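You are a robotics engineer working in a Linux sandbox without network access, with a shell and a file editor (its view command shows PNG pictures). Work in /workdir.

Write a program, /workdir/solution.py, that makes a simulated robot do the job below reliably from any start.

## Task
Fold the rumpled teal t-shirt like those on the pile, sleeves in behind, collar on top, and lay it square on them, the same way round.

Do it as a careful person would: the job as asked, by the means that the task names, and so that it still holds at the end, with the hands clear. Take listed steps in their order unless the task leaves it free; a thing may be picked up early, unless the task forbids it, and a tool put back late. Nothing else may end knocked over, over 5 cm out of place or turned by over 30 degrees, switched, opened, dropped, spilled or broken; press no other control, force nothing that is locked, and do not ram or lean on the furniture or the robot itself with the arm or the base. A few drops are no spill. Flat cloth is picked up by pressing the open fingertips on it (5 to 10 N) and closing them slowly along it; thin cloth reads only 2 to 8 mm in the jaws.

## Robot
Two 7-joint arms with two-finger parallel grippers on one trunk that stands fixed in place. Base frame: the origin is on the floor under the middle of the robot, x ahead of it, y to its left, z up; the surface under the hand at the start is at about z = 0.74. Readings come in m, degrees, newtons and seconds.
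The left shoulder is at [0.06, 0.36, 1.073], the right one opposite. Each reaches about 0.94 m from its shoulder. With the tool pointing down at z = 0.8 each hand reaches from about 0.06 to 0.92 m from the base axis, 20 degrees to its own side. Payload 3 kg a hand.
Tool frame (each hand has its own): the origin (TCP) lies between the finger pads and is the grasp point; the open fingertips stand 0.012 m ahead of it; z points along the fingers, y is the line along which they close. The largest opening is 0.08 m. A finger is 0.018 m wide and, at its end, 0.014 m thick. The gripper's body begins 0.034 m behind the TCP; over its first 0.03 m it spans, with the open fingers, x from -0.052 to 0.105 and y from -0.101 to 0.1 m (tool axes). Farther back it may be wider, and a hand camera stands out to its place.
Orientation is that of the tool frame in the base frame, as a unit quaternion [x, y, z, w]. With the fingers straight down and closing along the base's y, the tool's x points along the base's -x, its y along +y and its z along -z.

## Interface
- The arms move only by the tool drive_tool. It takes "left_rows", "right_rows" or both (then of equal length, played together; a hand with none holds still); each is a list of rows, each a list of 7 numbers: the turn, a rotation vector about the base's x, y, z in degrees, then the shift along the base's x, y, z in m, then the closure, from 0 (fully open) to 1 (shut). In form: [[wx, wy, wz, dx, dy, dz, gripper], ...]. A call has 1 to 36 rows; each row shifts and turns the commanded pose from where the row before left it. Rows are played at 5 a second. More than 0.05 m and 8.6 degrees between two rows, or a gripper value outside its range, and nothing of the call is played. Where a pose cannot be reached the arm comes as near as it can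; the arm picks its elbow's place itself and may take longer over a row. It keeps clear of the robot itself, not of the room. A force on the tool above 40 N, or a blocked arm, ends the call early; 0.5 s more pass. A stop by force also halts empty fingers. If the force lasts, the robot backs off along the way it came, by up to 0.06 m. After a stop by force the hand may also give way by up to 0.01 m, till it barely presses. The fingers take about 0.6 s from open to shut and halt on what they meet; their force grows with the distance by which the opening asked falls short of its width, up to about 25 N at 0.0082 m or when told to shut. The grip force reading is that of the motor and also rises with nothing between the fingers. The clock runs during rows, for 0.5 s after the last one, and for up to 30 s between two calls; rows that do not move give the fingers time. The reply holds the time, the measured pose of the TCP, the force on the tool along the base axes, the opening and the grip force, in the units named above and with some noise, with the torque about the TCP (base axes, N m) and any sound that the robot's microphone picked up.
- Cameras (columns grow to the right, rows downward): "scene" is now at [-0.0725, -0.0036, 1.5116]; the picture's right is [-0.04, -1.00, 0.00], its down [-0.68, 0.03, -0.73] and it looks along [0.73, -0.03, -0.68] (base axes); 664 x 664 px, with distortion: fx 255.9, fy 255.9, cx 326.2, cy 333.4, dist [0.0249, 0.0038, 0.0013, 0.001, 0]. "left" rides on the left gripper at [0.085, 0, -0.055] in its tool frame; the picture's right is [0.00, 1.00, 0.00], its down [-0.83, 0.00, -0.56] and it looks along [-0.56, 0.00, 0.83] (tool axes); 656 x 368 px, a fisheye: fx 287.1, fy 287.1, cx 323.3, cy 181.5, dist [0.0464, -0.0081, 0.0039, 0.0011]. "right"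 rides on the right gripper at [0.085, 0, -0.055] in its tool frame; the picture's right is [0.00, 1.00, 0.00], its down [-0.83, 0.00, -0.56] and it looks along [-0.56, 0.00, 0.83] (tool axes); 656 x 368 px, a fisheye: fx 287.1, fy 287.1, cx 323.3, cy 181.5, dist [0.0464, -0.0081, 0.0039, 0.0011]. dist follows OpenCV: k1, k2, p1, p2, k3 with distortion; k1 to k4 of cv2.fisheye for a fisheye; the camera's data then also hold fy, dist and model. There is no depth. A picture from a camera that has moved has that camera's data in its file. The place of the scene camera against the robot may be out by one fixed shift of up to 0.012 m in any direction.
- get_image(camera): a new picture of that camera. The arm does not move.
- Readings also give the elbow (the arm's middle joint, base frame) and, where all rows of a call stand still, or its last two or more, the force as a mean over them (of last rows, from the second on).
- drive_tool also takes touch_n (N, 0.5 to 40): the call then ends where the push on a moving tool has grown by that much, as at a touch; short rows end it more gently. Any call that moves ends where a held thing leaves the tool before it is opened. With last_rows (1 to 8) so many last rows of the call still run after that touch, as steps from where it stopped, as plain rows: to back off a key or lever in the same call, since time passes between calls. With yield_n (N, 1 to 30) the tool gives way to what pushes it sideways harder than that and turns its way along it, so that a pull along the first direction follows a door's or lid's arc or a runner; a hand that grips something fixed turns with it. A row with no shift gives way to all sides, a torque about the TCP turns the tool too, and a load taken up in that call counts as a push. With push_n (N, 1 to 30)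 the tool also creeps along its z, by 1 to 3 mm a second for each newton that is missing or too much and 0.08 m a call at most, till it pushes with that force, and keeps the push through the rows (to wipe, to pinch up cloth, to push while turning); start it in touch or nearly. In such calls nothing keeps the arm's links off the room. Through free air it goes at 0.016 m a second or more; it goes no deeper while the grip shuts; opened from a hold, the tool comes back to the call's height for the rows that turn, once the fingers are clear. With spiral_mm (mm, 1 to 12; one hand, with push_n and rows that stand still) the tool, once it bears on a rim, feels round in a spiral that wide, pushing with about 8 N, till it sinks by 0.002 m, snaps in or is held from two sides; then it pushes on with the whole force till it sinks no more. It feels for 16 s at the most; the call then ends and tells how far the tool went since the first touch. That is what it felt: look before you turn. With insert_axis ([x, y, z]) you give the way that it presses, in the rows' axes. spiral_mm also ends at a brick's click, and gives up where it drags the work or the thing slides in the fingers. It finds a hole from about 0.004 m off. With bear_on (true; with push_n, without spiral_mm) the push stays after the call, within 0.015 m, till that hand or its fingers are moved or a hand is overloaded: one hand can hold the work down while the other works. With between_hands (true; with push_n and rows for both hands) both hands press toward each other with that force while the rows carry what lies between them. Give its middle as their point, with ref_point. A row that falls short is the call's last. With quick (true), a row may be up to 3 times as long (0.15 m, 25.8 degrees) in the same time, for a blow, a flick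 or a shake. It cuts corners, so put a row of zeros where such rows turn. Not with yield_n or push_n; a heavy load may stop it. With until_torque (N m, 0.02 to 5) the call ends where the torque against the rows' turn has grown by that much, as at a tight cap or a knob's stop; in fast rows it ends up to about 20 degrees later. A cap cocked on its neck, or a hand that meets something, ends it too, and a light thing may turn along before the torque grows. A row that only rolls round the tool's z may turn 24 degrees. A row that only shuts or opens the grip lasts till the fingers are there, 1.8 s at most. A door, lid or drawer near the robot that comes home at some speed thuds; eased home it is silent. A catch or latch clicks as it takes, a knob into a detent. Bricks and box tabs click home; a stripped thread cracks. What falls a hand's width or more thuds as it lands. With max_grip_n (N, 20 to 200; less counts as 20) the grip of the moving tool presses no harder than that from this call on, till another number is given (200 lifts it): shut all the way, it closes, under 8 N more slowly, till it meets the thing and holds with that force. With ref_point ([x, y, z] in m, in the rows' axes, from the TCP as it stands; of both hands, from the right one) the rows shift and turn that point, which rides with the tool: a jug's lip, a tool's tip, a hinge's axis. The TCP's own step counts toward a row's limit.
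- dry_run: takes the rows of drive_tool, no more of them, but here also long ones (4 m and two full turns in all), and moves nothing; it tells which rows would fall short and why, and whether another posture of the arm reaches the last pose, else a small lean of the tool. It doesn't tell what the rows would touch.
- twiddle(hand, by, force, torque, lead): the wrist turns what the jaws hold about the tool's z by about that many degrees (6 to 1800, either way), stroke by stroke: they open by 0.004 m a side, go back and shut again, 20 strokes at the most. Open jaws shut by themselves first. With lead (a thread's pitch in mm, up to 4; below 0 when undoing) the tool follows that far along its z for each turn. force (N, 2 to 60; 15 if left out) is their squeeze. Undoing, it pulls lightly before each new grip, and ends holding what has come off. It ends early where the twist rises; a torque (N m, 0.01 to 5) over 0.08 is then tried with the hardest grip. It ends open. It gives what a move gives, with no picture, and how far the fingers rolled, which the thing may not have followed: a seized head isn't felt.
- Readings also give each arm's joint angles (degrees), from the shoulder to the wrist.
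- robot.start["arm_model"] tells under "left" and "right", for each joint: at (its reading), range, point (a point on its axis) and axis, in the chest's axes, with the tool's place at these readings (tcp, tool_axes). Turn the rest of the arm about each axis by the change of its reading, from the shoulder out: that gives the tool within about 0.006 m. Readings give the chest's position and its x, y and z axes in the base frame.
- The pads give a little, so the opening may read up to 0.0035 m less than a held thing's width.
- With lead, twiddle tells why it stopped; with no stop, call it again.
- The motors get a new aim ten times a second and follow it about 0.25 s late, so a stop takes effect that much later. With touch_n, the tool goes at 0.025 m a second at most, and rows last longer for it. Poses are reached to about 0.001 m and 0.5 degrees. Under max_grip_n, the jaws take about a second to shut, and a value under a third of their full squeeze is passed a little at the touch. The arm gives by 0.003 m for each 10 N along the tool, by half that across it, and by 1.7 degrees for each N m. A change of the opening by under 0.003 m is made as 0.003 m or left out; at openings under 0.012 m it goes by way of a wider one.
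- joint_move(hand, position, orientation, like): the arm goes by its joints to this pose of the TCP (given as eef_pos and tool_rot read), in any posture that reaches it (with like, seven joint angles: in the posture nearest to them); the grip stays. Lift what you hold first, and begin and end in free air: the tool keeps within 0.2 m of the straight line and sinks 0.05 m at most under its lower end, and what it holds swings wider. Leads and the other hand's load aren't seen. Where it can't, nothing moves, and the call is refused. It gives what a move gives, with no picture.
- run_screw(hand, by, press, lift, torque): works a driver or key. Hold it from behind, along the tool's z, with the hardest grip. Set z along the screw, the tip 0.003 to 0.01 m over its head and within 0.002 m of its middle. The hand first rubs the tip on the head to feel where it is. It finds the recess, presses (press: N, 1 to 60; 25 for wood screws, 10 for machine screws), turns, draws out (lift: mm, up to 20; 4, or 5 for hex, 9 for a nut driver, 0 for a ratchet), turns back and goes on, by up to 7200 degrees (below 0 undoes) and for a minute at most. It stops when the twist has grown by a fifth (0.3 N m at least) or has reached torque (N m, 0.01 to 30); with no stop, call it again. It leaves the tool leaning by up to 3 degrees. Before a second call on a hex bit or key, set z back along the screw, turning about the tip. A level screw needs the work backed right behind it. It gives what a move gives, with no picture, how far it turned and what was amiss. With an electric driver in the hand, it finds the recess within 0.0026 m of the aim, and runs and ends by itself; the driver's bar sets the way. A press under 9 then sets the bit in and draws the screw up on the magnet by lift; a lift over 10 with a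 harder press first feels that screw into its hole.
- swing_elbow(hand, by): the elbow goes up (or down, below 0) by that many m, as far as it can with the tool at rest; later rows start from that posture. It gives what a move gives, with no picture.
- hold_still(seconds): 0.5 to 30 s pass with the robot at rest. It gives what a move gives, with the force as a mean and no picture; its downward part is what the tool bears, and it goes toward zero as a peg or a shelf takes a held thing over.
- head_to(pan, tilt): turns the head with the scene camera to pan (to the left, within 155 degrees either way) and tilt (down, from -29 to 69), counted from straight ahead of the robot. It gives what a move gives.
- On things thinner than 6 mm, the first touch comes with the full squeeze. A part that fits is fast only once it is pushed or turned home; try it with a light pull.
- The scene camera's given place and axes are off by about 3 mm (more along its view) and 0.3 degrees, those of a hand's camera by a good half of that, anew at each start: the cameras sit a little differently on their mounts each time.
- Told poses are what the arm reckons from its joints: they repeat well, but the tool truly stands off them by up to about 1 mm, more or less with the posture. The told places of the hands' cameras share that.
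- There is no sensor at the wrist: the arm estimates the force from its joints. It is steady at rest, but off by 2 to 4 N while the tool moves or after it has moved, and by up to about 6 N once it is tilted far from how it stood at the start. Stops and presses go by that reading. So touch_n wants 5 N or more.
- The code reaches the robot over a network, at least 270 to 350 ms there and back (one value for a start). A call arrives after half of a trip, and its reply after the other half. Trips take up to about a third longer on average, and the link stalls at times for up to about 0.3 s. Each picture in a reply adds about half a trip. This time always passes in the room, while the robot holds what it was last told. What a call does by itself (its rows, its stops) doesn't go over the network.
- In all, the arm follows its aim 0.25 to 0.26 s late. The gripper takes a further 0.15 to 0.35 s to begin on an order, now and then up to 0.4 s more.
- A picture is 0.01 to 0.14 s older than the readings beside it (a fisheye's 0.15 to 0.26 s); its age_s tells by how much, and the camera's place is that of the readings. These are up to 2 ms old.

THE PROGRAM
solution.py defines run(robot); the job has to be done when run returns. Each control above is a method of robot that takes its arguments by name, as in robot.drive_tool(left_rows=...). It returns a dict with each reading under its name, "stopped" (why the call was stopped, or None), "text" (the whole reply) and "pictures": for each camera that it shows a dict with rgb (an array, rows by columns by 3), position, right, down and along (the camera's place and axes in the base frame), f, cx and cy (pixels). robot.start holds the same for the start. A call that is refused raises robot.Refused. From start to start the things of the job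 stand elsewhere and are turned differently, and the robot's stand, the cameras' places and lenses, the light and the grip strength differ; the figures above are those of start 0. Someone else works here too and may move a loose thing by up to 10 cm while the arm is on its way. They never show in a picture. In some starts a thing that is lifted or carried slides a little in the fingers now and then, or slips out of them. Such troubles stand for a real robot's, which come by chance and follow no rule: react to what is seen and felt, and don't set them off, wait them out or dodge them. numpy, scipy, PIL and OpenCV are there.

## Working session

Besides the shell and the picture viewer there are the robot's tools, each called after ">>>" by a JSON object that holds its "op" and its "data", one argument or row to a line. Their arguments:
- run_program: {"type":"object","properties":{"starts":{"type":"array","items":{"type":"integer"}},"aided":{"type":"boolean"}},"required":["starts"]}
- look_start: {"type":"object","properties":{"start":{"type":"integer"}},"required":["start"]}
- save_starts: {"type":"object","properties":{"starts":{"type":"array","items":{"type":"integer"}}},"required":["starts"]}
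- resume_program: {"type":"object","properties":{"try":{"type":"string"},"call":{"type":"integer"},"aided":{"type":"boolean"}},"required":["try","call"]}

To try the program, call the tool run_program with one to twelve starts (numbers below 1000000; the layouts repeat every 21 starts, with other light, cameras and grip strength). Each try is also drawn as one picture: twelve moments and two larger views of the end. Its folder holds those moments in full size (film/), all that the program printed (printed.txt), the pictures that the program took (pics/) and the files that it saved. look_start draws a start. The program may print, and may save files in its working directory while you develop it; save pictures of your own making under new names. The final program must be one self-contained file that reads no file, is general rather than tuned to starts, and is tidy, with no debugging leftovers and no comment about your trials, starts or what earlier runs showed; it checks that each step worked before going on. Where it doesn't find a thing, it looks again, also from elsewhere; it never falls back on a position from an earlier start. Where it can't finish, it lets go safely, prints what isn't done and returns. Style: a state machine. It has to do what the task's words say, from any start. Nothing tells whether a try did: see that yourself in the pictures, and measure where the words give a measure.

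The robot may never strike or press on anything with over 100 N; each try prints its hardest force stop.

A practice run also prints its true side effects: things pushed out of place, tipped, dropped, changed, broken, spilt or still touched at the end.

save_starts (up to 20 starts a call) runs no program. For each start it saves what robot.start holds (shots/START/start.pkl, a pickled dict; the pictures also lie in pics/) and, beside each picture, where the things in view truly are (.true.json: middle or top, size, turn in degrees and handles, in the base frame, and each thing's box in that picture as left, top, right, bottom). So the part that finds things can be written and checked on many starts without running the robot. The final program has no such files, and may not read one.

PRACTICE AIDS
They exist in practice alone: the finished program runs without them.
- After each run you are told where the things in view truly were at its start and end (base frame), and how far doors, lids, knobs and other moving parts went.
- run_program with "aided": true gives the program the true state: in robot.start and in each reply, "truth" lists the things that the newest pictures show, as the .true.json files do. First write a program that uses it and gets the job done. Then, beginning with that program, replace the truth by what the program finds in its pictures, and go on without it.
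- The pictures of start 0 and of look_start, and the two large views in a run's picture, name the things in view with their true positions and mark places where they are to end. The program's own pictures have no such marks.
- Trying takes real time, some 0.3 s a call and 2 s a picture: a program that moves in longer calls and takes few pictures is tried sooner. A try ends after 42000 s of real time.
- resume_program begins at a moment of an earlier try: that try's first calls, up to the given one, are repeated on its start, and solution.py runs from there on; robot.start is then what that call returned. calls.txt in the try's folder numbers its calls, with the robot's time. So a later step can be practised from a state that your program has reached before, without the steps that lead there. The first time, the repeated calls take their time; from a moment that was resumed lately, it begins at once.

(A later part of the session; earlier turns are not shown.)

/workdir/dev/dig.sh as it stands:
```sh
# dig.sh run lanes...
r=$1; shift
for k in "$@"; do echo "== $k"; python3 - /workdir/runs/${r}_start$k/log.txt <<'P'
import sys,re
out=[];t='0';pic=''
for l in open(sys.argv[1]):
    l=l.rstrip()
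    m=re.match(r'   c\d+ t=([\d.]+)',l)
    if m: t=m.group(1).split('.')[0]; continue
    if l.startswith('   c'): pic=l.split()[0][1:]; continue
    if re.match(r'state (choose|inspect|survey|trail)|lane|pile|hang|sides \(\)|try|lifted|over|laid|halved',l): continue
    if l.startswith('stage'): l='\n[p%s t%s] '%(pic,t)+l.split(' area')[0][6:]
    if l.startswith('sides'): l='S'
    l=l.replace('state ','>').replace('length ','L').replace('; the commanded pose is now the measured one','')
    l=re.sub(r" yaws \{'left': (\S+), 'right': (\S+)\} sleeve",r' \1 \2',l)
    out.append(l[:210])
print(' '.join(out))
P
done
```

```bash
cd /workdir/dev; sh dig.sh 027 17 18 19 20 21 22 | grep -v "^mat" | sed -E 's/ >(fold_near_side|fold_in_half|turn_over|lay_on_pile|fetch_pile) .*/ >\1/; s/ origin [^w]*within/ within/; s/ fill [0-9.]*//' | cut -c1-230; cd ..; grep "^lay\|^height\|^returned" runs/027_start*/log.txt | sed 's#runs/027_start##; s#/log.txt##' | paste -sd' ' | sed 's/[0-9]*:height/\n&/g' | cut -c1-200
```

```text
== 17
[p7 t11] loose >take_tip L0.4157 L0.4405 >spread span 0.4405 0.5105 
[p34 t83] spread S >take_side >fold_far_side face up False -90 90 right 
[p47 t115] loose S >take_side >fold_far_side face up True -90 90 right 
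[p59 t146] loose S >take_side >fold_far_side face up False -90 90 right 
[p71 t177] one side S one side misfit 0.005271 crease 0.007453 0.0006396 wavy 0.007222 hem [0.146,0.439] cuff [0.247,0.103] within True (0.66 0.34 0.23 0.36 0.17) >fold_near_side
[p79 t198] strip box foot [0.63,0.201] -91.3 widths [0.171,0.181] L0.4268 wavy 0.007484 skew 5.41 notch 0.01491 within True (0.19 0.24 0.47) >fold_in_half
[p88 t230] packet box foot [0.628,0.053] -92.28 widths [0.181,0.182] L0.2184 wavy 0.001807 skew 0.8819 notch 0.01374 within True (0.15 0.07 0.1) >turn_over
[p98 t262] turned box foot [0.548,-0.146] 1.687 widths [0.18,0.192] L0.2046 wavy 0.004491 skew 2.03 notch 0.01335 mark [-0.007,0.007] within False (0.23 1.3 0.35 0.17 0.37 0.06) >fetch_pile
[p109 t290] turned box foot [0.548,-0.146] 1.536 widths [0.18,0.192] L0.2045 wavy 0.004599 skew 1.919 notch 0.01323 mark [-0.007,0.006] within False (0.22 1.3 0.35 0.16 0.35 0.06) >lay_on_pile
[p132 t348] loose >return_pile push right ([0.631,0.148] 91.86) ([0.749,0.438] 91.86) 0.6342 >return_pile returned [-0.002,0.004] 0.7136 
[p139 t369] loose >take_tip L0.3709 L0.351 L0.3732 L0.3807 >spread span 0.3807 0.4377 
[p183 t488] spread S CAP
== 18
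[p6 t10] loose >take_tip L0.4215 >spread span 0.4215 0.4852 
[p23 t57] spread S >take_side >take_tip >draw_nearer 
[p30 t73] loose >take_tip L0.4304 >spread span 0.4304 0.5004 
[p48 t123] spread S >take_side >fold_far_side face up False -90 90 right 
[p60 t155] loose S >take_side >fold_far_side face up True -90 90 right 
[p72 t186] loose S >take_side >fold_far_side face up False -90 90 right 
[p84 t218] one side S one side misfit 0.00564 crease 0.01102 0.004574 wavy 0.008159 hem [0.148,0.436] cuff [0.241,0.106] within True (0.71 0.5 0.22 0.41 0.06) >fold_near_side
[p92 t239] strip box foot [0.626,0.242] -90.3 widths [0.166,0.172] L0.423 wavy 0.006404 skew 5.094 notch 0.01422 within True (0.36 0.37 0.4) >fold_in_half
[p101 t268] packet box foot [0.627,0.051] -90.96 widths [0.174,0.174] L0.2168 wavy 0.002249 skew -0.562 notch 0.0167 within True (0.07 0.12 0.12) >turn_over
[p111 t299] turned box foot [0.53,-0.096] 8.151 widths [0.18,0.175] L0.2122 wavy 0.005896 skew 6.404 notch 0.01444 mark [-0.002,0.008] within True (0.52 0.89 0.45 0.53 0.46 0.09) >fetch_pile
[p122 t328] turned box foot [0.531,-0.097] 8.33 widths [0.18,0.175] L0.2123 wavy 0.005923 skew 6.578 notch 0.01458 mark [-0.002,0.008] within True (0.49 0.88 0.46 0.55 0.44 0.11) >lay_on_pile
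== 19
[p6 t10] loose >take_tip L0.4101 L0.4544 >spread span 0.4544 0.5244 
[p31 t77] spread S >take_side >fold_far_side face up False -90 90 right 
[p43 t110] loose S >take_side >fold_far_side face up True -90 90 right 
[p55 t141] loose S >take_side >fold_far_side face up False -90 90 right 
[p67 t172] one side S one side misfit 0.004472 crease 0.008684 0.005721 wavy 0.006437 hem [0.151,0.434] cuff [0.247,0.107] within True (0.56 0.39 0.1 0.32 0.01) >fold_near_side
[p75 t193] strip box foot [0.631,0.241] -91.25 widths [0.164,0.171] L0.429 wavy 0.004895 skew 1.235 notch 0.015 within True (0.39 0.17 0.31) >fold_in_half
[p84 t224] packet box foot [0.628,0.05] -91.62 widths [0.181,0.162] L0.2152 wavy 0.001399 skew -0.2998 notch 0.01007 within True (0.38 0.1 0.08) >turn_over
[p94 t255] turned box foot [0.531,-0.097] 2.542 widths [0.175,0.184] L0.2029 wavy 0.003972 skew 1.37 notch 0.01221 mark [-0.006,0.009] within False (0.07 1.27 0.31 0.11 0.47 0.16) >fetch_pile
[p105 t284] turned box foot [0.53,-0.098] 2.786 widths [0.175,0.184] L0.2021 wavy 0.004171 skew 1.631 notch 0.01146 mark [-0.005,0.009] within False (0.09 1.31 0.32 0.14 0.48 0.2) >lay_on_pile
== 20
[p6 t9] loose >take_tip L0.4136 L0.4659 >spread span 0.4659 0.4467 
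[p31 t71] spread S >take_side >fold_far_side face up False -90 90 right 
[p43 t104] loose S >take_side >fold_far_side face up True -90 90 right 
[p55 t136] loose S >take_side >fold_far_side face up False -90 90 right 
[p67 t167] one side S one side misfit 0.004791 crease 0.004237 0.004752 wavy 0.002965 hem [0.143,0.433] cuff [0.249,0.11] within True (0.6 0.19 0.02 0.15 0.03) >fold_near_side
[p75 t188] strip box foot [0.65,0.235] -90.71 widths [0.171,0.181] L0.4257 wavy 0.004561 skew 5.635 notch 0.01341 within True (0.19 0.28 0.29) FORCED restart >take_tip L0.3766 L0.3878 L0.428 >spread span 0.428 0.4627 
[p108 t275] spread >take_tip L0.5029 >spread span 0.5029 0.5524 
[p126 t324] spread S >take_side >fold_far_side face up False -90 90 left 
[p138 t358] loose >take_tip L0.4451 >spread span 0.4451 0.4718 
[p156 t403] spread CAP
== 21
[p7 t11] loose >take_tip interrupted row 4 steps farther than a row can; nothing moved >recover interrupted the left hand fell short by 0.224 m >recover interrupted the right hand fell short by 0.203 m >recover 
[p17 t34] loose >take_tip L0.3953 L0.4493 >spread span 0.4493 0.5193 
[p42 t101] spread S >take_side >fold_far_side face up False -90 90 left 
[p54 t132] loose >take_tip L0.3841 L0.4047 L0.4736 >spread span 0.4736 0.472 
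[p88 t224] spread S >take_side >fold_far_side face up True -90 90 right 
[p100 t257] loose S >take_side >fold_far_side face up False -90 90 right 
[p112 t289] one side S one side misfit 0.00458 crease 0.002353 0.0001656 wavy 0.004951 hem [0.151,0.436] cuff [0.245,0.109] within True (0.57 0.11 0.08 0.25 0.07) >fold_near_side
[p120 t309] strip box foot [0.653,0.201] -91.92 widths [0.169,0.176] L0.4274 wavy 0.005198 skew 0.1281 notch 0.01526 within True (0.25 0.22 0.32) >fold_in_half
[p129 t340] packet box foot [0.644,0.052] -92.43 widths [0.182,0.185] L0.2119 wavy 0.002536 skew 0.7045 notch 0.01045 within True (0.27 0.25 0.14) >turn_over
[p139 t372] turned box foot [0.568,-0.138] 2.352 widths [0.179,0.181] L0.2154 wavy 0.00577 skew 3.063 notch 0.01388 mark [-0.002,0.006] within True (0.24 0.66 0.44 0.26 0.31 0.02) >fetch_pile
[p152 t404] turned box foot [0.568,-0.137] 2.107 widths [0.179,0.181] L0.2155 wavy 0.005881 skew 2.287 notch 0.01368 mark [-0.002,0.006] within True (0.24 0.65 0.45 0.19 0.31 0.04) >lay_on_pile
== 22
[p6 t11] loose >take_tip L0.4156 L0.4677 >spread span 0.4677 0.5286 
[p31 t77] spread S >take_side >fold_far_side face up False -90 90 right 
[p43 t110] loose S >take_side >fold_far_side face up True -90 90 right 
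[p55 t141] loose S >take_side >fold_far_side face up False -90 90 right 
[p67 t172] one side S one side misfit 0.004491 crease 0.008825 0.004352 wavy 0.003679 hem [0.144,0.436] cuff [0.249,0.109] within True (0.56 0.4 0.15 0.18 0.09) >fold_near_side
[p75 t193] strip box foot [0.631,0.238] -91.04 widths [0.176,0.175] L0.4299 wavy 0.005024 skew 5.524 notch 0.01338 within True (0.06 0.14 0.31) >fold_in_half
[p84 t223] packet box foot [0.632,0.051] -92.47 widths [0.181,0.174] L0.2129 wavy 0.006117 skew -2.049 notch 0.01109 within True (0.11 0.3 0.34) >turn_over
[p94 t255] turned box foot [0.51,-0.1] 4.845 widths [0.181,0.183] L0.2269 wavy 0.003632 skew 5.902 notch 0.01618 mark [-0.005,0.01] within True (0.22 0.17 0.28 0.49 0.55 0.45) >fetch_pile
[p105 t285] turned box foot [0.51,-0.1] 4.828 widths [0.181,0.183] L0.2269 wavy 0.003015 skew 6.073 notch 0.01633 mark [-0.005,0.01] within True (0.22 0.17 0.23 0.51 0.56 0.45) >lay_on_pile

11:height 0.808 11:lay overhang 0.007629 error [-0.013,-0.004] ext [-0.119,-0.093] [0.106,0.094] 11:returned [0.012,0.002] -1.773 
12:height 0.8066 12:lay overhang 0.009583 error [-0.014,0.005] ext [-0.119,-0.088] [0.108,0.102] 12:returned [0.001,-0.008] 0.3103 
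13:height 0.8156 13:lay overhang 0.004524 error [0.017,-0.004] ext [-0.112,-0.098] [0.117,0.096] 
13:height 0.8138 13:lay overhang 0.01187 error [0.013,0.007] ext [-0.112,-0.087] [0.12,0.105] 13:returned [-0.007,-0.007] 1.889 
14:height 0.8101 14:lay overhang 0.00846 error [-0.018,-0.003] ext [-0.119,-0.095] [0.098,0.099] 
14:height 0.8073 14:lay overhang 0.02694 error [0.011,0.003] ext [-0.11,-0.092] [0.138,0.112] 
14:height 0.8067 14:lay overhang 0.02286 error [0.001,0.0] ext [-0.11,-0.096] [0.134,0.11] 14:returned [-0.002,0.004] 0.9425 
15:height 0.8066 15:lay overhang 0.001363 error [-0.008,-0.001] ext [-0.111,-0.094] [0.105,0.094] 15:returned [-0.005,0.006] -1.361 
16:height 0.8212 16:lay overhang 0.01874 error [-0.02,-0.024] ext [-0.124,-0.112] [0.097,0.082] 
16:height 0.8211 16:lay overhang 0.01771 error [0.001,-0.015] ext [-0.111,-0.111] [0.117,0.086] 
16:height 0.8166 16:lay overhang 0.01462 error [-0.006,0.003] ext [-0.111,-0.103] [0.116,0.108] 16:returned [0.0,-0.003] -3.549 
17:height 0.8141 17:lay overhang 0.01011 error [-0.012,-0.002] ext [-0.122,-0.1] [0.102,0.095] 17:returned [-0.002,0.004] 0.7136 
18:height 0.8185 18:lay overhang 0.00648 error [-0.011,0.0] ext [-0.118,-0.086] [0.101,0.1] 18:returned [0.008,-0.001] 1.73 
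19:height 0.8147 19:lay overhang 0.004778 error [-0.013,-0.005] ext [-0.112,-0.097] [0.102,0.089] 19:returned [0.002,0.006] -1.637 
21:height 0.8038 21:lay overhang 0.004533 error [-0.011,-0.001] ext [-0.111,-0.098] [0.103,0.095] 21:returned [0.005,0.003] -2.185 
22:height 0.8097 22:lay overhang 0.002166 error [-0.006,-0.0] ext [-0.111,-0.094] [0.108,0.096] 22:returned [-0.002,0.005] -1.116
```

```bash
cd /workdir/dev; ls; wc -l src/*; cat src/a_base.py
```

```text
big.py
build.sh
cam.py
common.py
dig.sh
dock.py
e1.py
e10.py
e11.py
e12.py
e13.py
e2.py
e3.py
e4.py
e5.py
e6.py
e7.py
e8.py
e9.py
fake.py
fake2.py
ik.py
jt.py
laid.py
lanes.py
lib.py
o.png
o1.png
pile.py
probe.sh
replay.py
sc.py
seq.py
src
src_009
src_014
src_015
src_018
src_023
src_024
src_027
t1.py
t2.py
t3.py
t4.py
t5.py
t6.py
t7.py
t8.py
top.py
v0.py
v1.py
vary.py
vis.py
   48 src/a_base.py
  313 src/b_vision.py
  254 src/c_arms.py
  788 src/d_job.py
   57 src/z_dev.py
 1460 total
"""Fold a rumpled t-shirt like those on the pile and lay it square on them."""
import cv2
import numpy as np
from scipy import ndimage
from scipy.spatial.transform import Rotation

TABLE_Z = 0.74
HANDS = ('left', 'right')
SIDE = {'left': 1, 'right': -1}
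OTHER = {'left': 'right', 'right': 'left'}

# Half of a flat t-shirt: (out from the middle line, down from the neck), in m.
NAPE = np.array([0.0, 0.012])
NECK = np.array([0.053, 0.0])
SHOULDER = np.array([0.141, 0.043])
CUFF_TOP = np.array([0.251, 0.119])
CUFF_LOW = np.array([0.194, 0.195])
ARMPIT = np.array([0.157, 0.182])
HEM = np.array([0.157, 0.434])
HALF_SHIRT = np.array([NAPE, NECK, SHOULDER, CUFF_TOP, CUFF_LOW, ARMPIT, HEM, [0.0, HEM[1]]])
SEAM_LENGTH = HEM[1] - ARMPIT[1]


def unit(degrees):
    a = np.radians(degrees)
    return np.stack([np.cos(a), np.sin(a)], -1)


def bearing(v):
    return float(np.degrees(np.arctan2(v[1], v[0])))


def wrap(degrees):
    return (degrees + 180) % 360 - 180


def length(v):
    return float(np.linalg.norm(v))


def towards(start, end):
    return (end - start) / max(length(end - start), 1e-9)


def left_of(v):
    return np.stack([-v[..., 1], v[..., 0]], -1)
```

```bash
cd /workdir/dev; cat src/c_arms.py
```

```text
# ---------------------------------------------------------------- moving
#
# A pose is [x, y, z, yaw, lean x, lean y, opening]: the tool points down, is turned by yaw
# (0: camera toward the robot) and leans so that the fingers point along the lean (degrees).

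XY, Z, YAW, LEAN, OPENING = slice(0, 2), 2, 3, slice(4, 6), 6
WIDE_OPEN = 0.08
THINNEST = 0.0008
TOUCH_Z = TABLE_Z + 0.015
POINT_DOWN = Rotation.from_quat([0, 1, 0, 0])
FULL_STRETCH = 0.703


class Interrupted(Exception):
    """A move did not go as planned."""


def pose(xy, z, yaw, lean=(0, 0), opening=0.0):
    return np.array([*xy, z, yaw, *lean, opening], float)


def changed(old, shift=(0, 0), up=0.0, turn=0.0, opening=None):
    new = old + [*shift, up, turn, 0, 0, 0]
    if opening is not None:
        new[OPENING] = opening
    return new


def leaning(lean):
    return Rotation.from_rotvec([lean[1], -lean[0], 0], degrees=True)


def rotation(p):
    return leaning(p[LEAN]) * Rotation.from_euler('z', p[YAW], degrees=True) * POINT_DOWN


def shoulder(hand):
    return np.array([0.06, 0.36 * SIDE[hand], 1.073])


def heading(hand, xy):
    return bearing(xy - shoulder(hand)[XY])


def fingers_axis(p):
    tilt = np.radians(length(p[LEAN]))
    return np.append(np.sin(tilt) * towards(0, p[LEAN]), -np.cos(tilt))


def wrist(p):
    return p[:3] - 0.207 * fingers_axis(p)


def stretch(hand, p):
    """Distance from the shoulder to the end of the forearm in this pose."""
    axis, span = fingers_axis(p), wrist(p) - shoulder(hand)
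    return np.hypot(span @ axis, length(span - (span @ axis) * axis) - 0.088)


def reaching(hand, xy, z, yaw, lean=(0, 0), opening=0.0):
    """A pose that leans farther outward as far as the reach needs. Open fingertips stay level with each other."""
    outward = unit(heading(hand, np.asarray(xy)))
    if opening:
        outward = unit(yaw) * np.sign(unit(yaw) @ outward)
    options = [pose(xy, z, yaw, lean + tilt * outward, opening) for tilt in range(0, 56, 2)]
    return min(options, key=lambda p: max(stretch(hand, p), FULL_STRETCH - 0.008))


def clearance(poses):
    """How far each wrist keeps from the other arm, seen from above; 0 where the arms cross."""
    gaps, beyond = [], []
    for hand in HANDS:
        own, base, other = wrist(poses[hand])[XY], shoulder(OTHER[hand])[XY], wrist(poses[OTHER[hand]])[XY]
        arm = towards(base, other)
        beside = SIDE[hand] * (own - base) @ left_of(arm)
        gaps.append(abs(beside) if (own - other) @ arm < 0 else length(own - other))
        beyond.append(beside < 0)
    return 0.0 if all(beyond) else min(gaps)


def rows_along(track):
    return [[*map(float, (rotation(b) * rotation(a).inv()).as_rotvec(degrees=True)), *map(float, b[:3] - a[:3]),
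             float(np.clip(1 - b[OPENING] / WIDE_OPEN, 0, 1))] for a, b in zip(track, track[1:])]


class Linkage:
    """The joints of one arm, to foresee where its elbow will go."""

    def __init__(self, model, chest):
        self.rest, self.limits = np.radians(model['at']), np.radians(model['range']).T
        self.points, self.axes = np.add(model['point'], chest), np.array(model['axis'])
        self.tcp, self.tool = np.add(model['tcp'], chest), Rotation.from_matrix(np.transpose(model['tool_axes']))

    def approach(self, postures, p):
        """One least step of each posture toward a pose, with the elbows and the misses before it."""
        turn, shift = Rotation.identity(len(postures)), np.zeros((len(postures), 3))
        points, axes = [], []
        for point, axis, angles in zip(self.points, self.axes, (postures - self.rest).T):
            points.append(turn.apply(point) + shift)
            axes.append(turn.apply(axis))
            step = Rotation.from_rotvec(axes[-1] * angles[:, None])
            turn, shift = step * turn, step.apply(shift - points[-1]) + points[-1]
        tcp = turn.apply(self.tcp) + shift
        effects = np.stack([np.hstack([np.cross(a, tcp - q), 0.3 * a]) for a, q in zip(axes, points)], -1)
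        error = np.hstack([p[:3] - tcp, 0.3 * (rotation(p) * (turn * self.tool).inv()).as_rotvec()])
        weights = np.linalg.solve(effects @ effects.transpose(0, 2, 1) + 1e-4 * np.eye(6), error[..., None])
        steps = (effects * weights).sum(1)
        steps /= np.maximum(np.abs(steps).max(1, keepdims=True) / 0.4, 1)
        return np.clip(postures + steps, *self.limits), points[3], np.linalg.norm(error, axis=1)

    def follow(self, postures, track):
        """For each posture: the elbow's places along a track, and the worst strain by misses, limits and jerks."""
        elbows, strains = [], []
        for p in track:
            before = postures
            for _ in range(3):
                postures, elbow, miss = self.approach(postures, p)
            room = np.minimum(postures - self.limits[0], self.limits[1] - postures).min(1)
            jerk = np.abs(postures - before).max(1)
            elbows.append(elbow)
            strains.append(30 * miss + 12 * np.maximum(0.15 - room, 0) + 4 * np.maximum(jerk - 0.25, 0))
        return np.array(elbows), np.max(strains, 0)


class Arms:
    """Both arms, driven from pose to pose."""

    def __init__(self, robot):
        self.robot, self.reading = robot, robot.start
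        self.links = {hand: Linkage(robot.start['arm_model'][hand], robot.start['chest position']) for hand in HANDS}
        self.elbow_limit = {'left': 0.39, 'right': 0.55}
        self.aim = {}
        for hand in HANDS:
            self.aim[hand] = pose((0, 0), 0, 0, opening=self.reading[hand + '_grip_width'])
            self.aim[hand] = self.measured(hand)

    def measured(self, hand):
        turned = Rotation.from_quat(self.reading[hand + '_tool_rot'])
        axis = turned.apply([0, 0, 1])
        lean = np.degrees(np.arccos(np.clip(-axis[2], -1, 1))) * towards(0, axis[XY])
        yaw = bearing((leaning(lean).inv() * turned).apply([-1, 0, 0]))
        aim, position = self.aim[hand], self.reading[hand + '_eef_pos']
        return pose(position[:2], position[2], aim[YAW] + wrap(yaw - aim[YAW]), lean, aim[OPENING])

    def holds(self, hand, least=THINNEST):
        return self.aim[hand][OPENING] == 0 and self.reading[hand + '_grip_width'] > least

    def holding(self):
        return [hand for hand in HANDS if self.holds(hand)]

    def plan(self, legs):
        """The poses of each hand, row by row. A leg maps hands to poses, and 'step' to m a row."""
        tracks = {hand: [self.aim[hand]] for hand in HANDS if any(hand in leg for leg in legs)}
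        for leg in legs:
            moves = {hand: leg.get(hand, track[-1]) - track[-1] for hand, track in tracks.items()}
            count = max(max(length(move[:3]) / leg.get('step', 0.049), length(move[3:6]) / 8.4)
                        for move in moves.values())
            count = max(leg.get('rows', 1), int(np.ceil(count - 1e-6)))
            for hand, track in tracks.items():
                track.extend(track[-1] + np.outer(np.arange(1, count + 1) / count, moves[hand]))
        return tracks

    def play(self, tracks, **options):
        """Drives along the tracks and returns why that was stopped, or None."""
        for first in range(0, len(next(iter(tracks.values()))) - 1, 36):
            rows = {}
            for hand, track in tracks.items():
                part = track[first:first + 37]
                rows[hand + '_rows'] = rows_along(part)
                self.aim[hand] = changed(part[-1], opening=round(part[-1][OPENING], 4))
            self.reading = self.robot.drive_tool(**rows, **options)
            if self.reading['stopped']:
                self.aim.update({hand: self.measured(hand) for hand in tracks})
                return self.reading['stopped']
        return None

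    def can_reach(self, *legs):
        """Whether the arms could go through these legs without falling short or meeting each other."""
        tracks = self.plan(legs)
        count = len(next(iter(tracks.values())))
        picks = np.unique(np.linspace(0, count - 1, 25).round().astype(int))
        rows = {hand + '_rows': rows_along([track[i] for i in picks]) for hand, track in tracks.items()}
        return 'every row is in reach' in self.robot.dry_run(**rows)['text']

    def arrange_elbows(self, *legs, tight=False):
        """Swings the elbows, with the tools at rest in free air, so that they stay tucked in along these legs."""
        for hand, track in self.plan(legs).items():
            aim, inward = self.aim[hand], np.arange(-20, 71, 10)
            turn, roll = SIDE[hand] * heading(hand, aim[XY]), SIDE[hand] * aim[YAW]
            guesses = np.outer(inward, [0.65, 0, -1, 0, 0.6, 0, 0]) + [-turn, 30, 0, 100, 0, 60, roll - turn]
            postures = np.radians([self.reading[hand + '_joint angles'], *guesses])
            for _ in range(10):
                postures = self.links[hand].approach(postures, aim)[0]
            elbows, strains = self.links[hand].follow(postures, track)
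            spread = (SIDE[hand] * elbows[..., 1] + np.clip(0.5 * (elbows[..., 0] - 0.15), 0, 0.06)).max(0)
            excess = np.maximum(spread - (0 if tight else self.elbow_limit[hand]), 0)
            costs = 100 * excess + strains + np.abs(postures[:, 2])
            best = np.argmin(costs)
            if costs[best] < costs[0] - 0.5 and aim[Z] > TABLE_Z + 0.08:
                self.take_posture(hand, postures[best])

    def take_posture(self, hand, posture):
        aim = self.aim[hand]
        try:
            self.reading = self.robot.joint_move(hand=hand, position=aim[:3].tolist(), like=np.degrees(posture).tolist(),
                                                 orientation=rotation(aim).as_quat().tolist())
        except self.robot.Refused:
            return
        if self.reading['stopped']:
            self.aim[hand] = self.measured(hand)
            raise Interrupted(self.reading['stopped'])

    def travel(self, *legs):
        """Moves through free air with the elbows tucked in."""
        self.arrange_elbows(*legs)
        self.move(*legs)

    def move(self, *legs):
        """Moves leg by leg and makes sure that the hands arrive and keep what they hold."""
        tracks = self.plan(legs)
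        carrying = [hand for hand in self.holding() if hand not in tracks or tracks[hand][-1][OPENING] < 1e-6]
        stopped = self.play(tracks)
        if stopped:
            raise Interrupted(stopped)
        for hand in tracks:
            aim, actual = self.aim[hand], self.measured(hand)
            miss = length(aim[:3] - actual[:3])
            if miss > 0.006 or length(aim[3:6] - actual[3:6]) > 3:
                self.aim[hand] = actual
            if miss > 0.025:
                raise Interrupted(f'the {hand} hand fell short by {miss:.3f} m')
        if not all(self.holds(hand) for hand in carrying):
            raise Interrupted('the cloth slipped out of the fingers')

    def pinch(self, hands, floor=TOUCH_Z, least=THINNEST):
        """Presses the open fingertips on the cloth below them, shuts them along it and tells if they hold enough."""
        for hand in hands:
            down = changed(self.aim[hand], up=floor - 0.008 - self.aim[hand][Z])
            self.play(self.plan([{hand: down, 'step': 0.005}]), touch_n=6)
        pressed = {hand: changed(self.aim[hand], up=-0.0015, turn=0.2, opening=0.75 * self.aim[hand][OPENING])
                   for hand in hands}
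        shut = {hand: changed(pressed[hand], turn=0.6, opening=0) for hand in hands}
        rested = {hand: changed(shut[hand], turn=-0.8) for hand in hands}
        self.play(self.plan([pressed, {**shut, 'rows': 3}, {**rested, 'rows': 2}]))
        return all(self.holds(hand, least) for hand in hands)

    def releasing(self, poses, opening=0.03, shift=(0, 0)):
        """Legs that open the fingers at these poses and lift them clear of the cloth."""
        opened = {hand: changed(p, turn=0.6, opening=opening) for hand, p in poses.items()}
        return [{**opened, 'rows': 2},
                {**{hand: changed(p, shift, up=0.003) for hand, p in opened.items()}, 'rows': 2},
                {hand: changed(p, shift, up=0.06) for hand, p in opened.items()} | {'step': 0.03}]
```

```bash
cd /workdir/dev; python3 laid.py 027 11,12,13,15,16,18,19,21,22 3 500 return_pile_left
```

```text
11 corners [[-0.115, -0.083], [0.074, -0.091], [0.09, 0.092], [-0.093, 0.091]] neck [0.092, 0.006] hem [[0.095, 0.034], [0.036, -0.023]] top 0.823
12 corners [[-0.11, -0.08], [0.098, -0.077], [0.083, 0.109], [-0.111, 0.094]] neck [0.102, 0.013] hem [[0.064, 0.055], [0.035, -0.031]] top 0.822
13 corners [[-0.072, -0.079], [0.12, -0.072], [0.116, 0.105], [-0.078, 0.098]] neck [0.121, 0.017] hem [[0.08, 0.031], [0.067, -0.021]] top 0.824
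15 corners [[-0.108, -0.084], [0.086, -0.093], [0.11, 0.07], [-0.096, 0.088]] neck [0.099, 0.017] hem [[0.085, 0.021], [0.045, -0.025]] top 0.825
16 corners [[0.084, -0.104], [0.103, 0.102], [-0.072, 0.107], [-0.092, -0.061]] neck [0.108, -0.006] hem [[0.093, 0.033], [0.079, -0.008]] top 0.82
18 corners [[-0.114, -0.08], [0.084, -0.075], [0.085, 0.103], [-0.097, 0.09]] neck [0.099, 0.014] hem [[0.075, 0.037], [0.047, -0.031]] top 0.823
19 corners [[-0.11, -0.085], [0.083, -0.092], [0.093, 0.077], [-0.103, 0.086]] neck [0.095, -0.003] hem [[0.084, 0.014], [0.078, -0.049]] top 0.818
21 corners [[-0.107, -0.082], [0.091, -0.082], [0.087, 0.094], [-0.098, 0.088]] neck [0.096, 0.007] hem [[0.082, 0.01], [0.067, -0.036]] top 0.819
22 corners [[-0.106, -0.085], [0.089, -0.09], [0.103, 0.079], [-0.097, 0.088]] neck [0.102, 0.009] hem [[0.084, 0.036], [0.06, -0.037]] top 0.819
9
```

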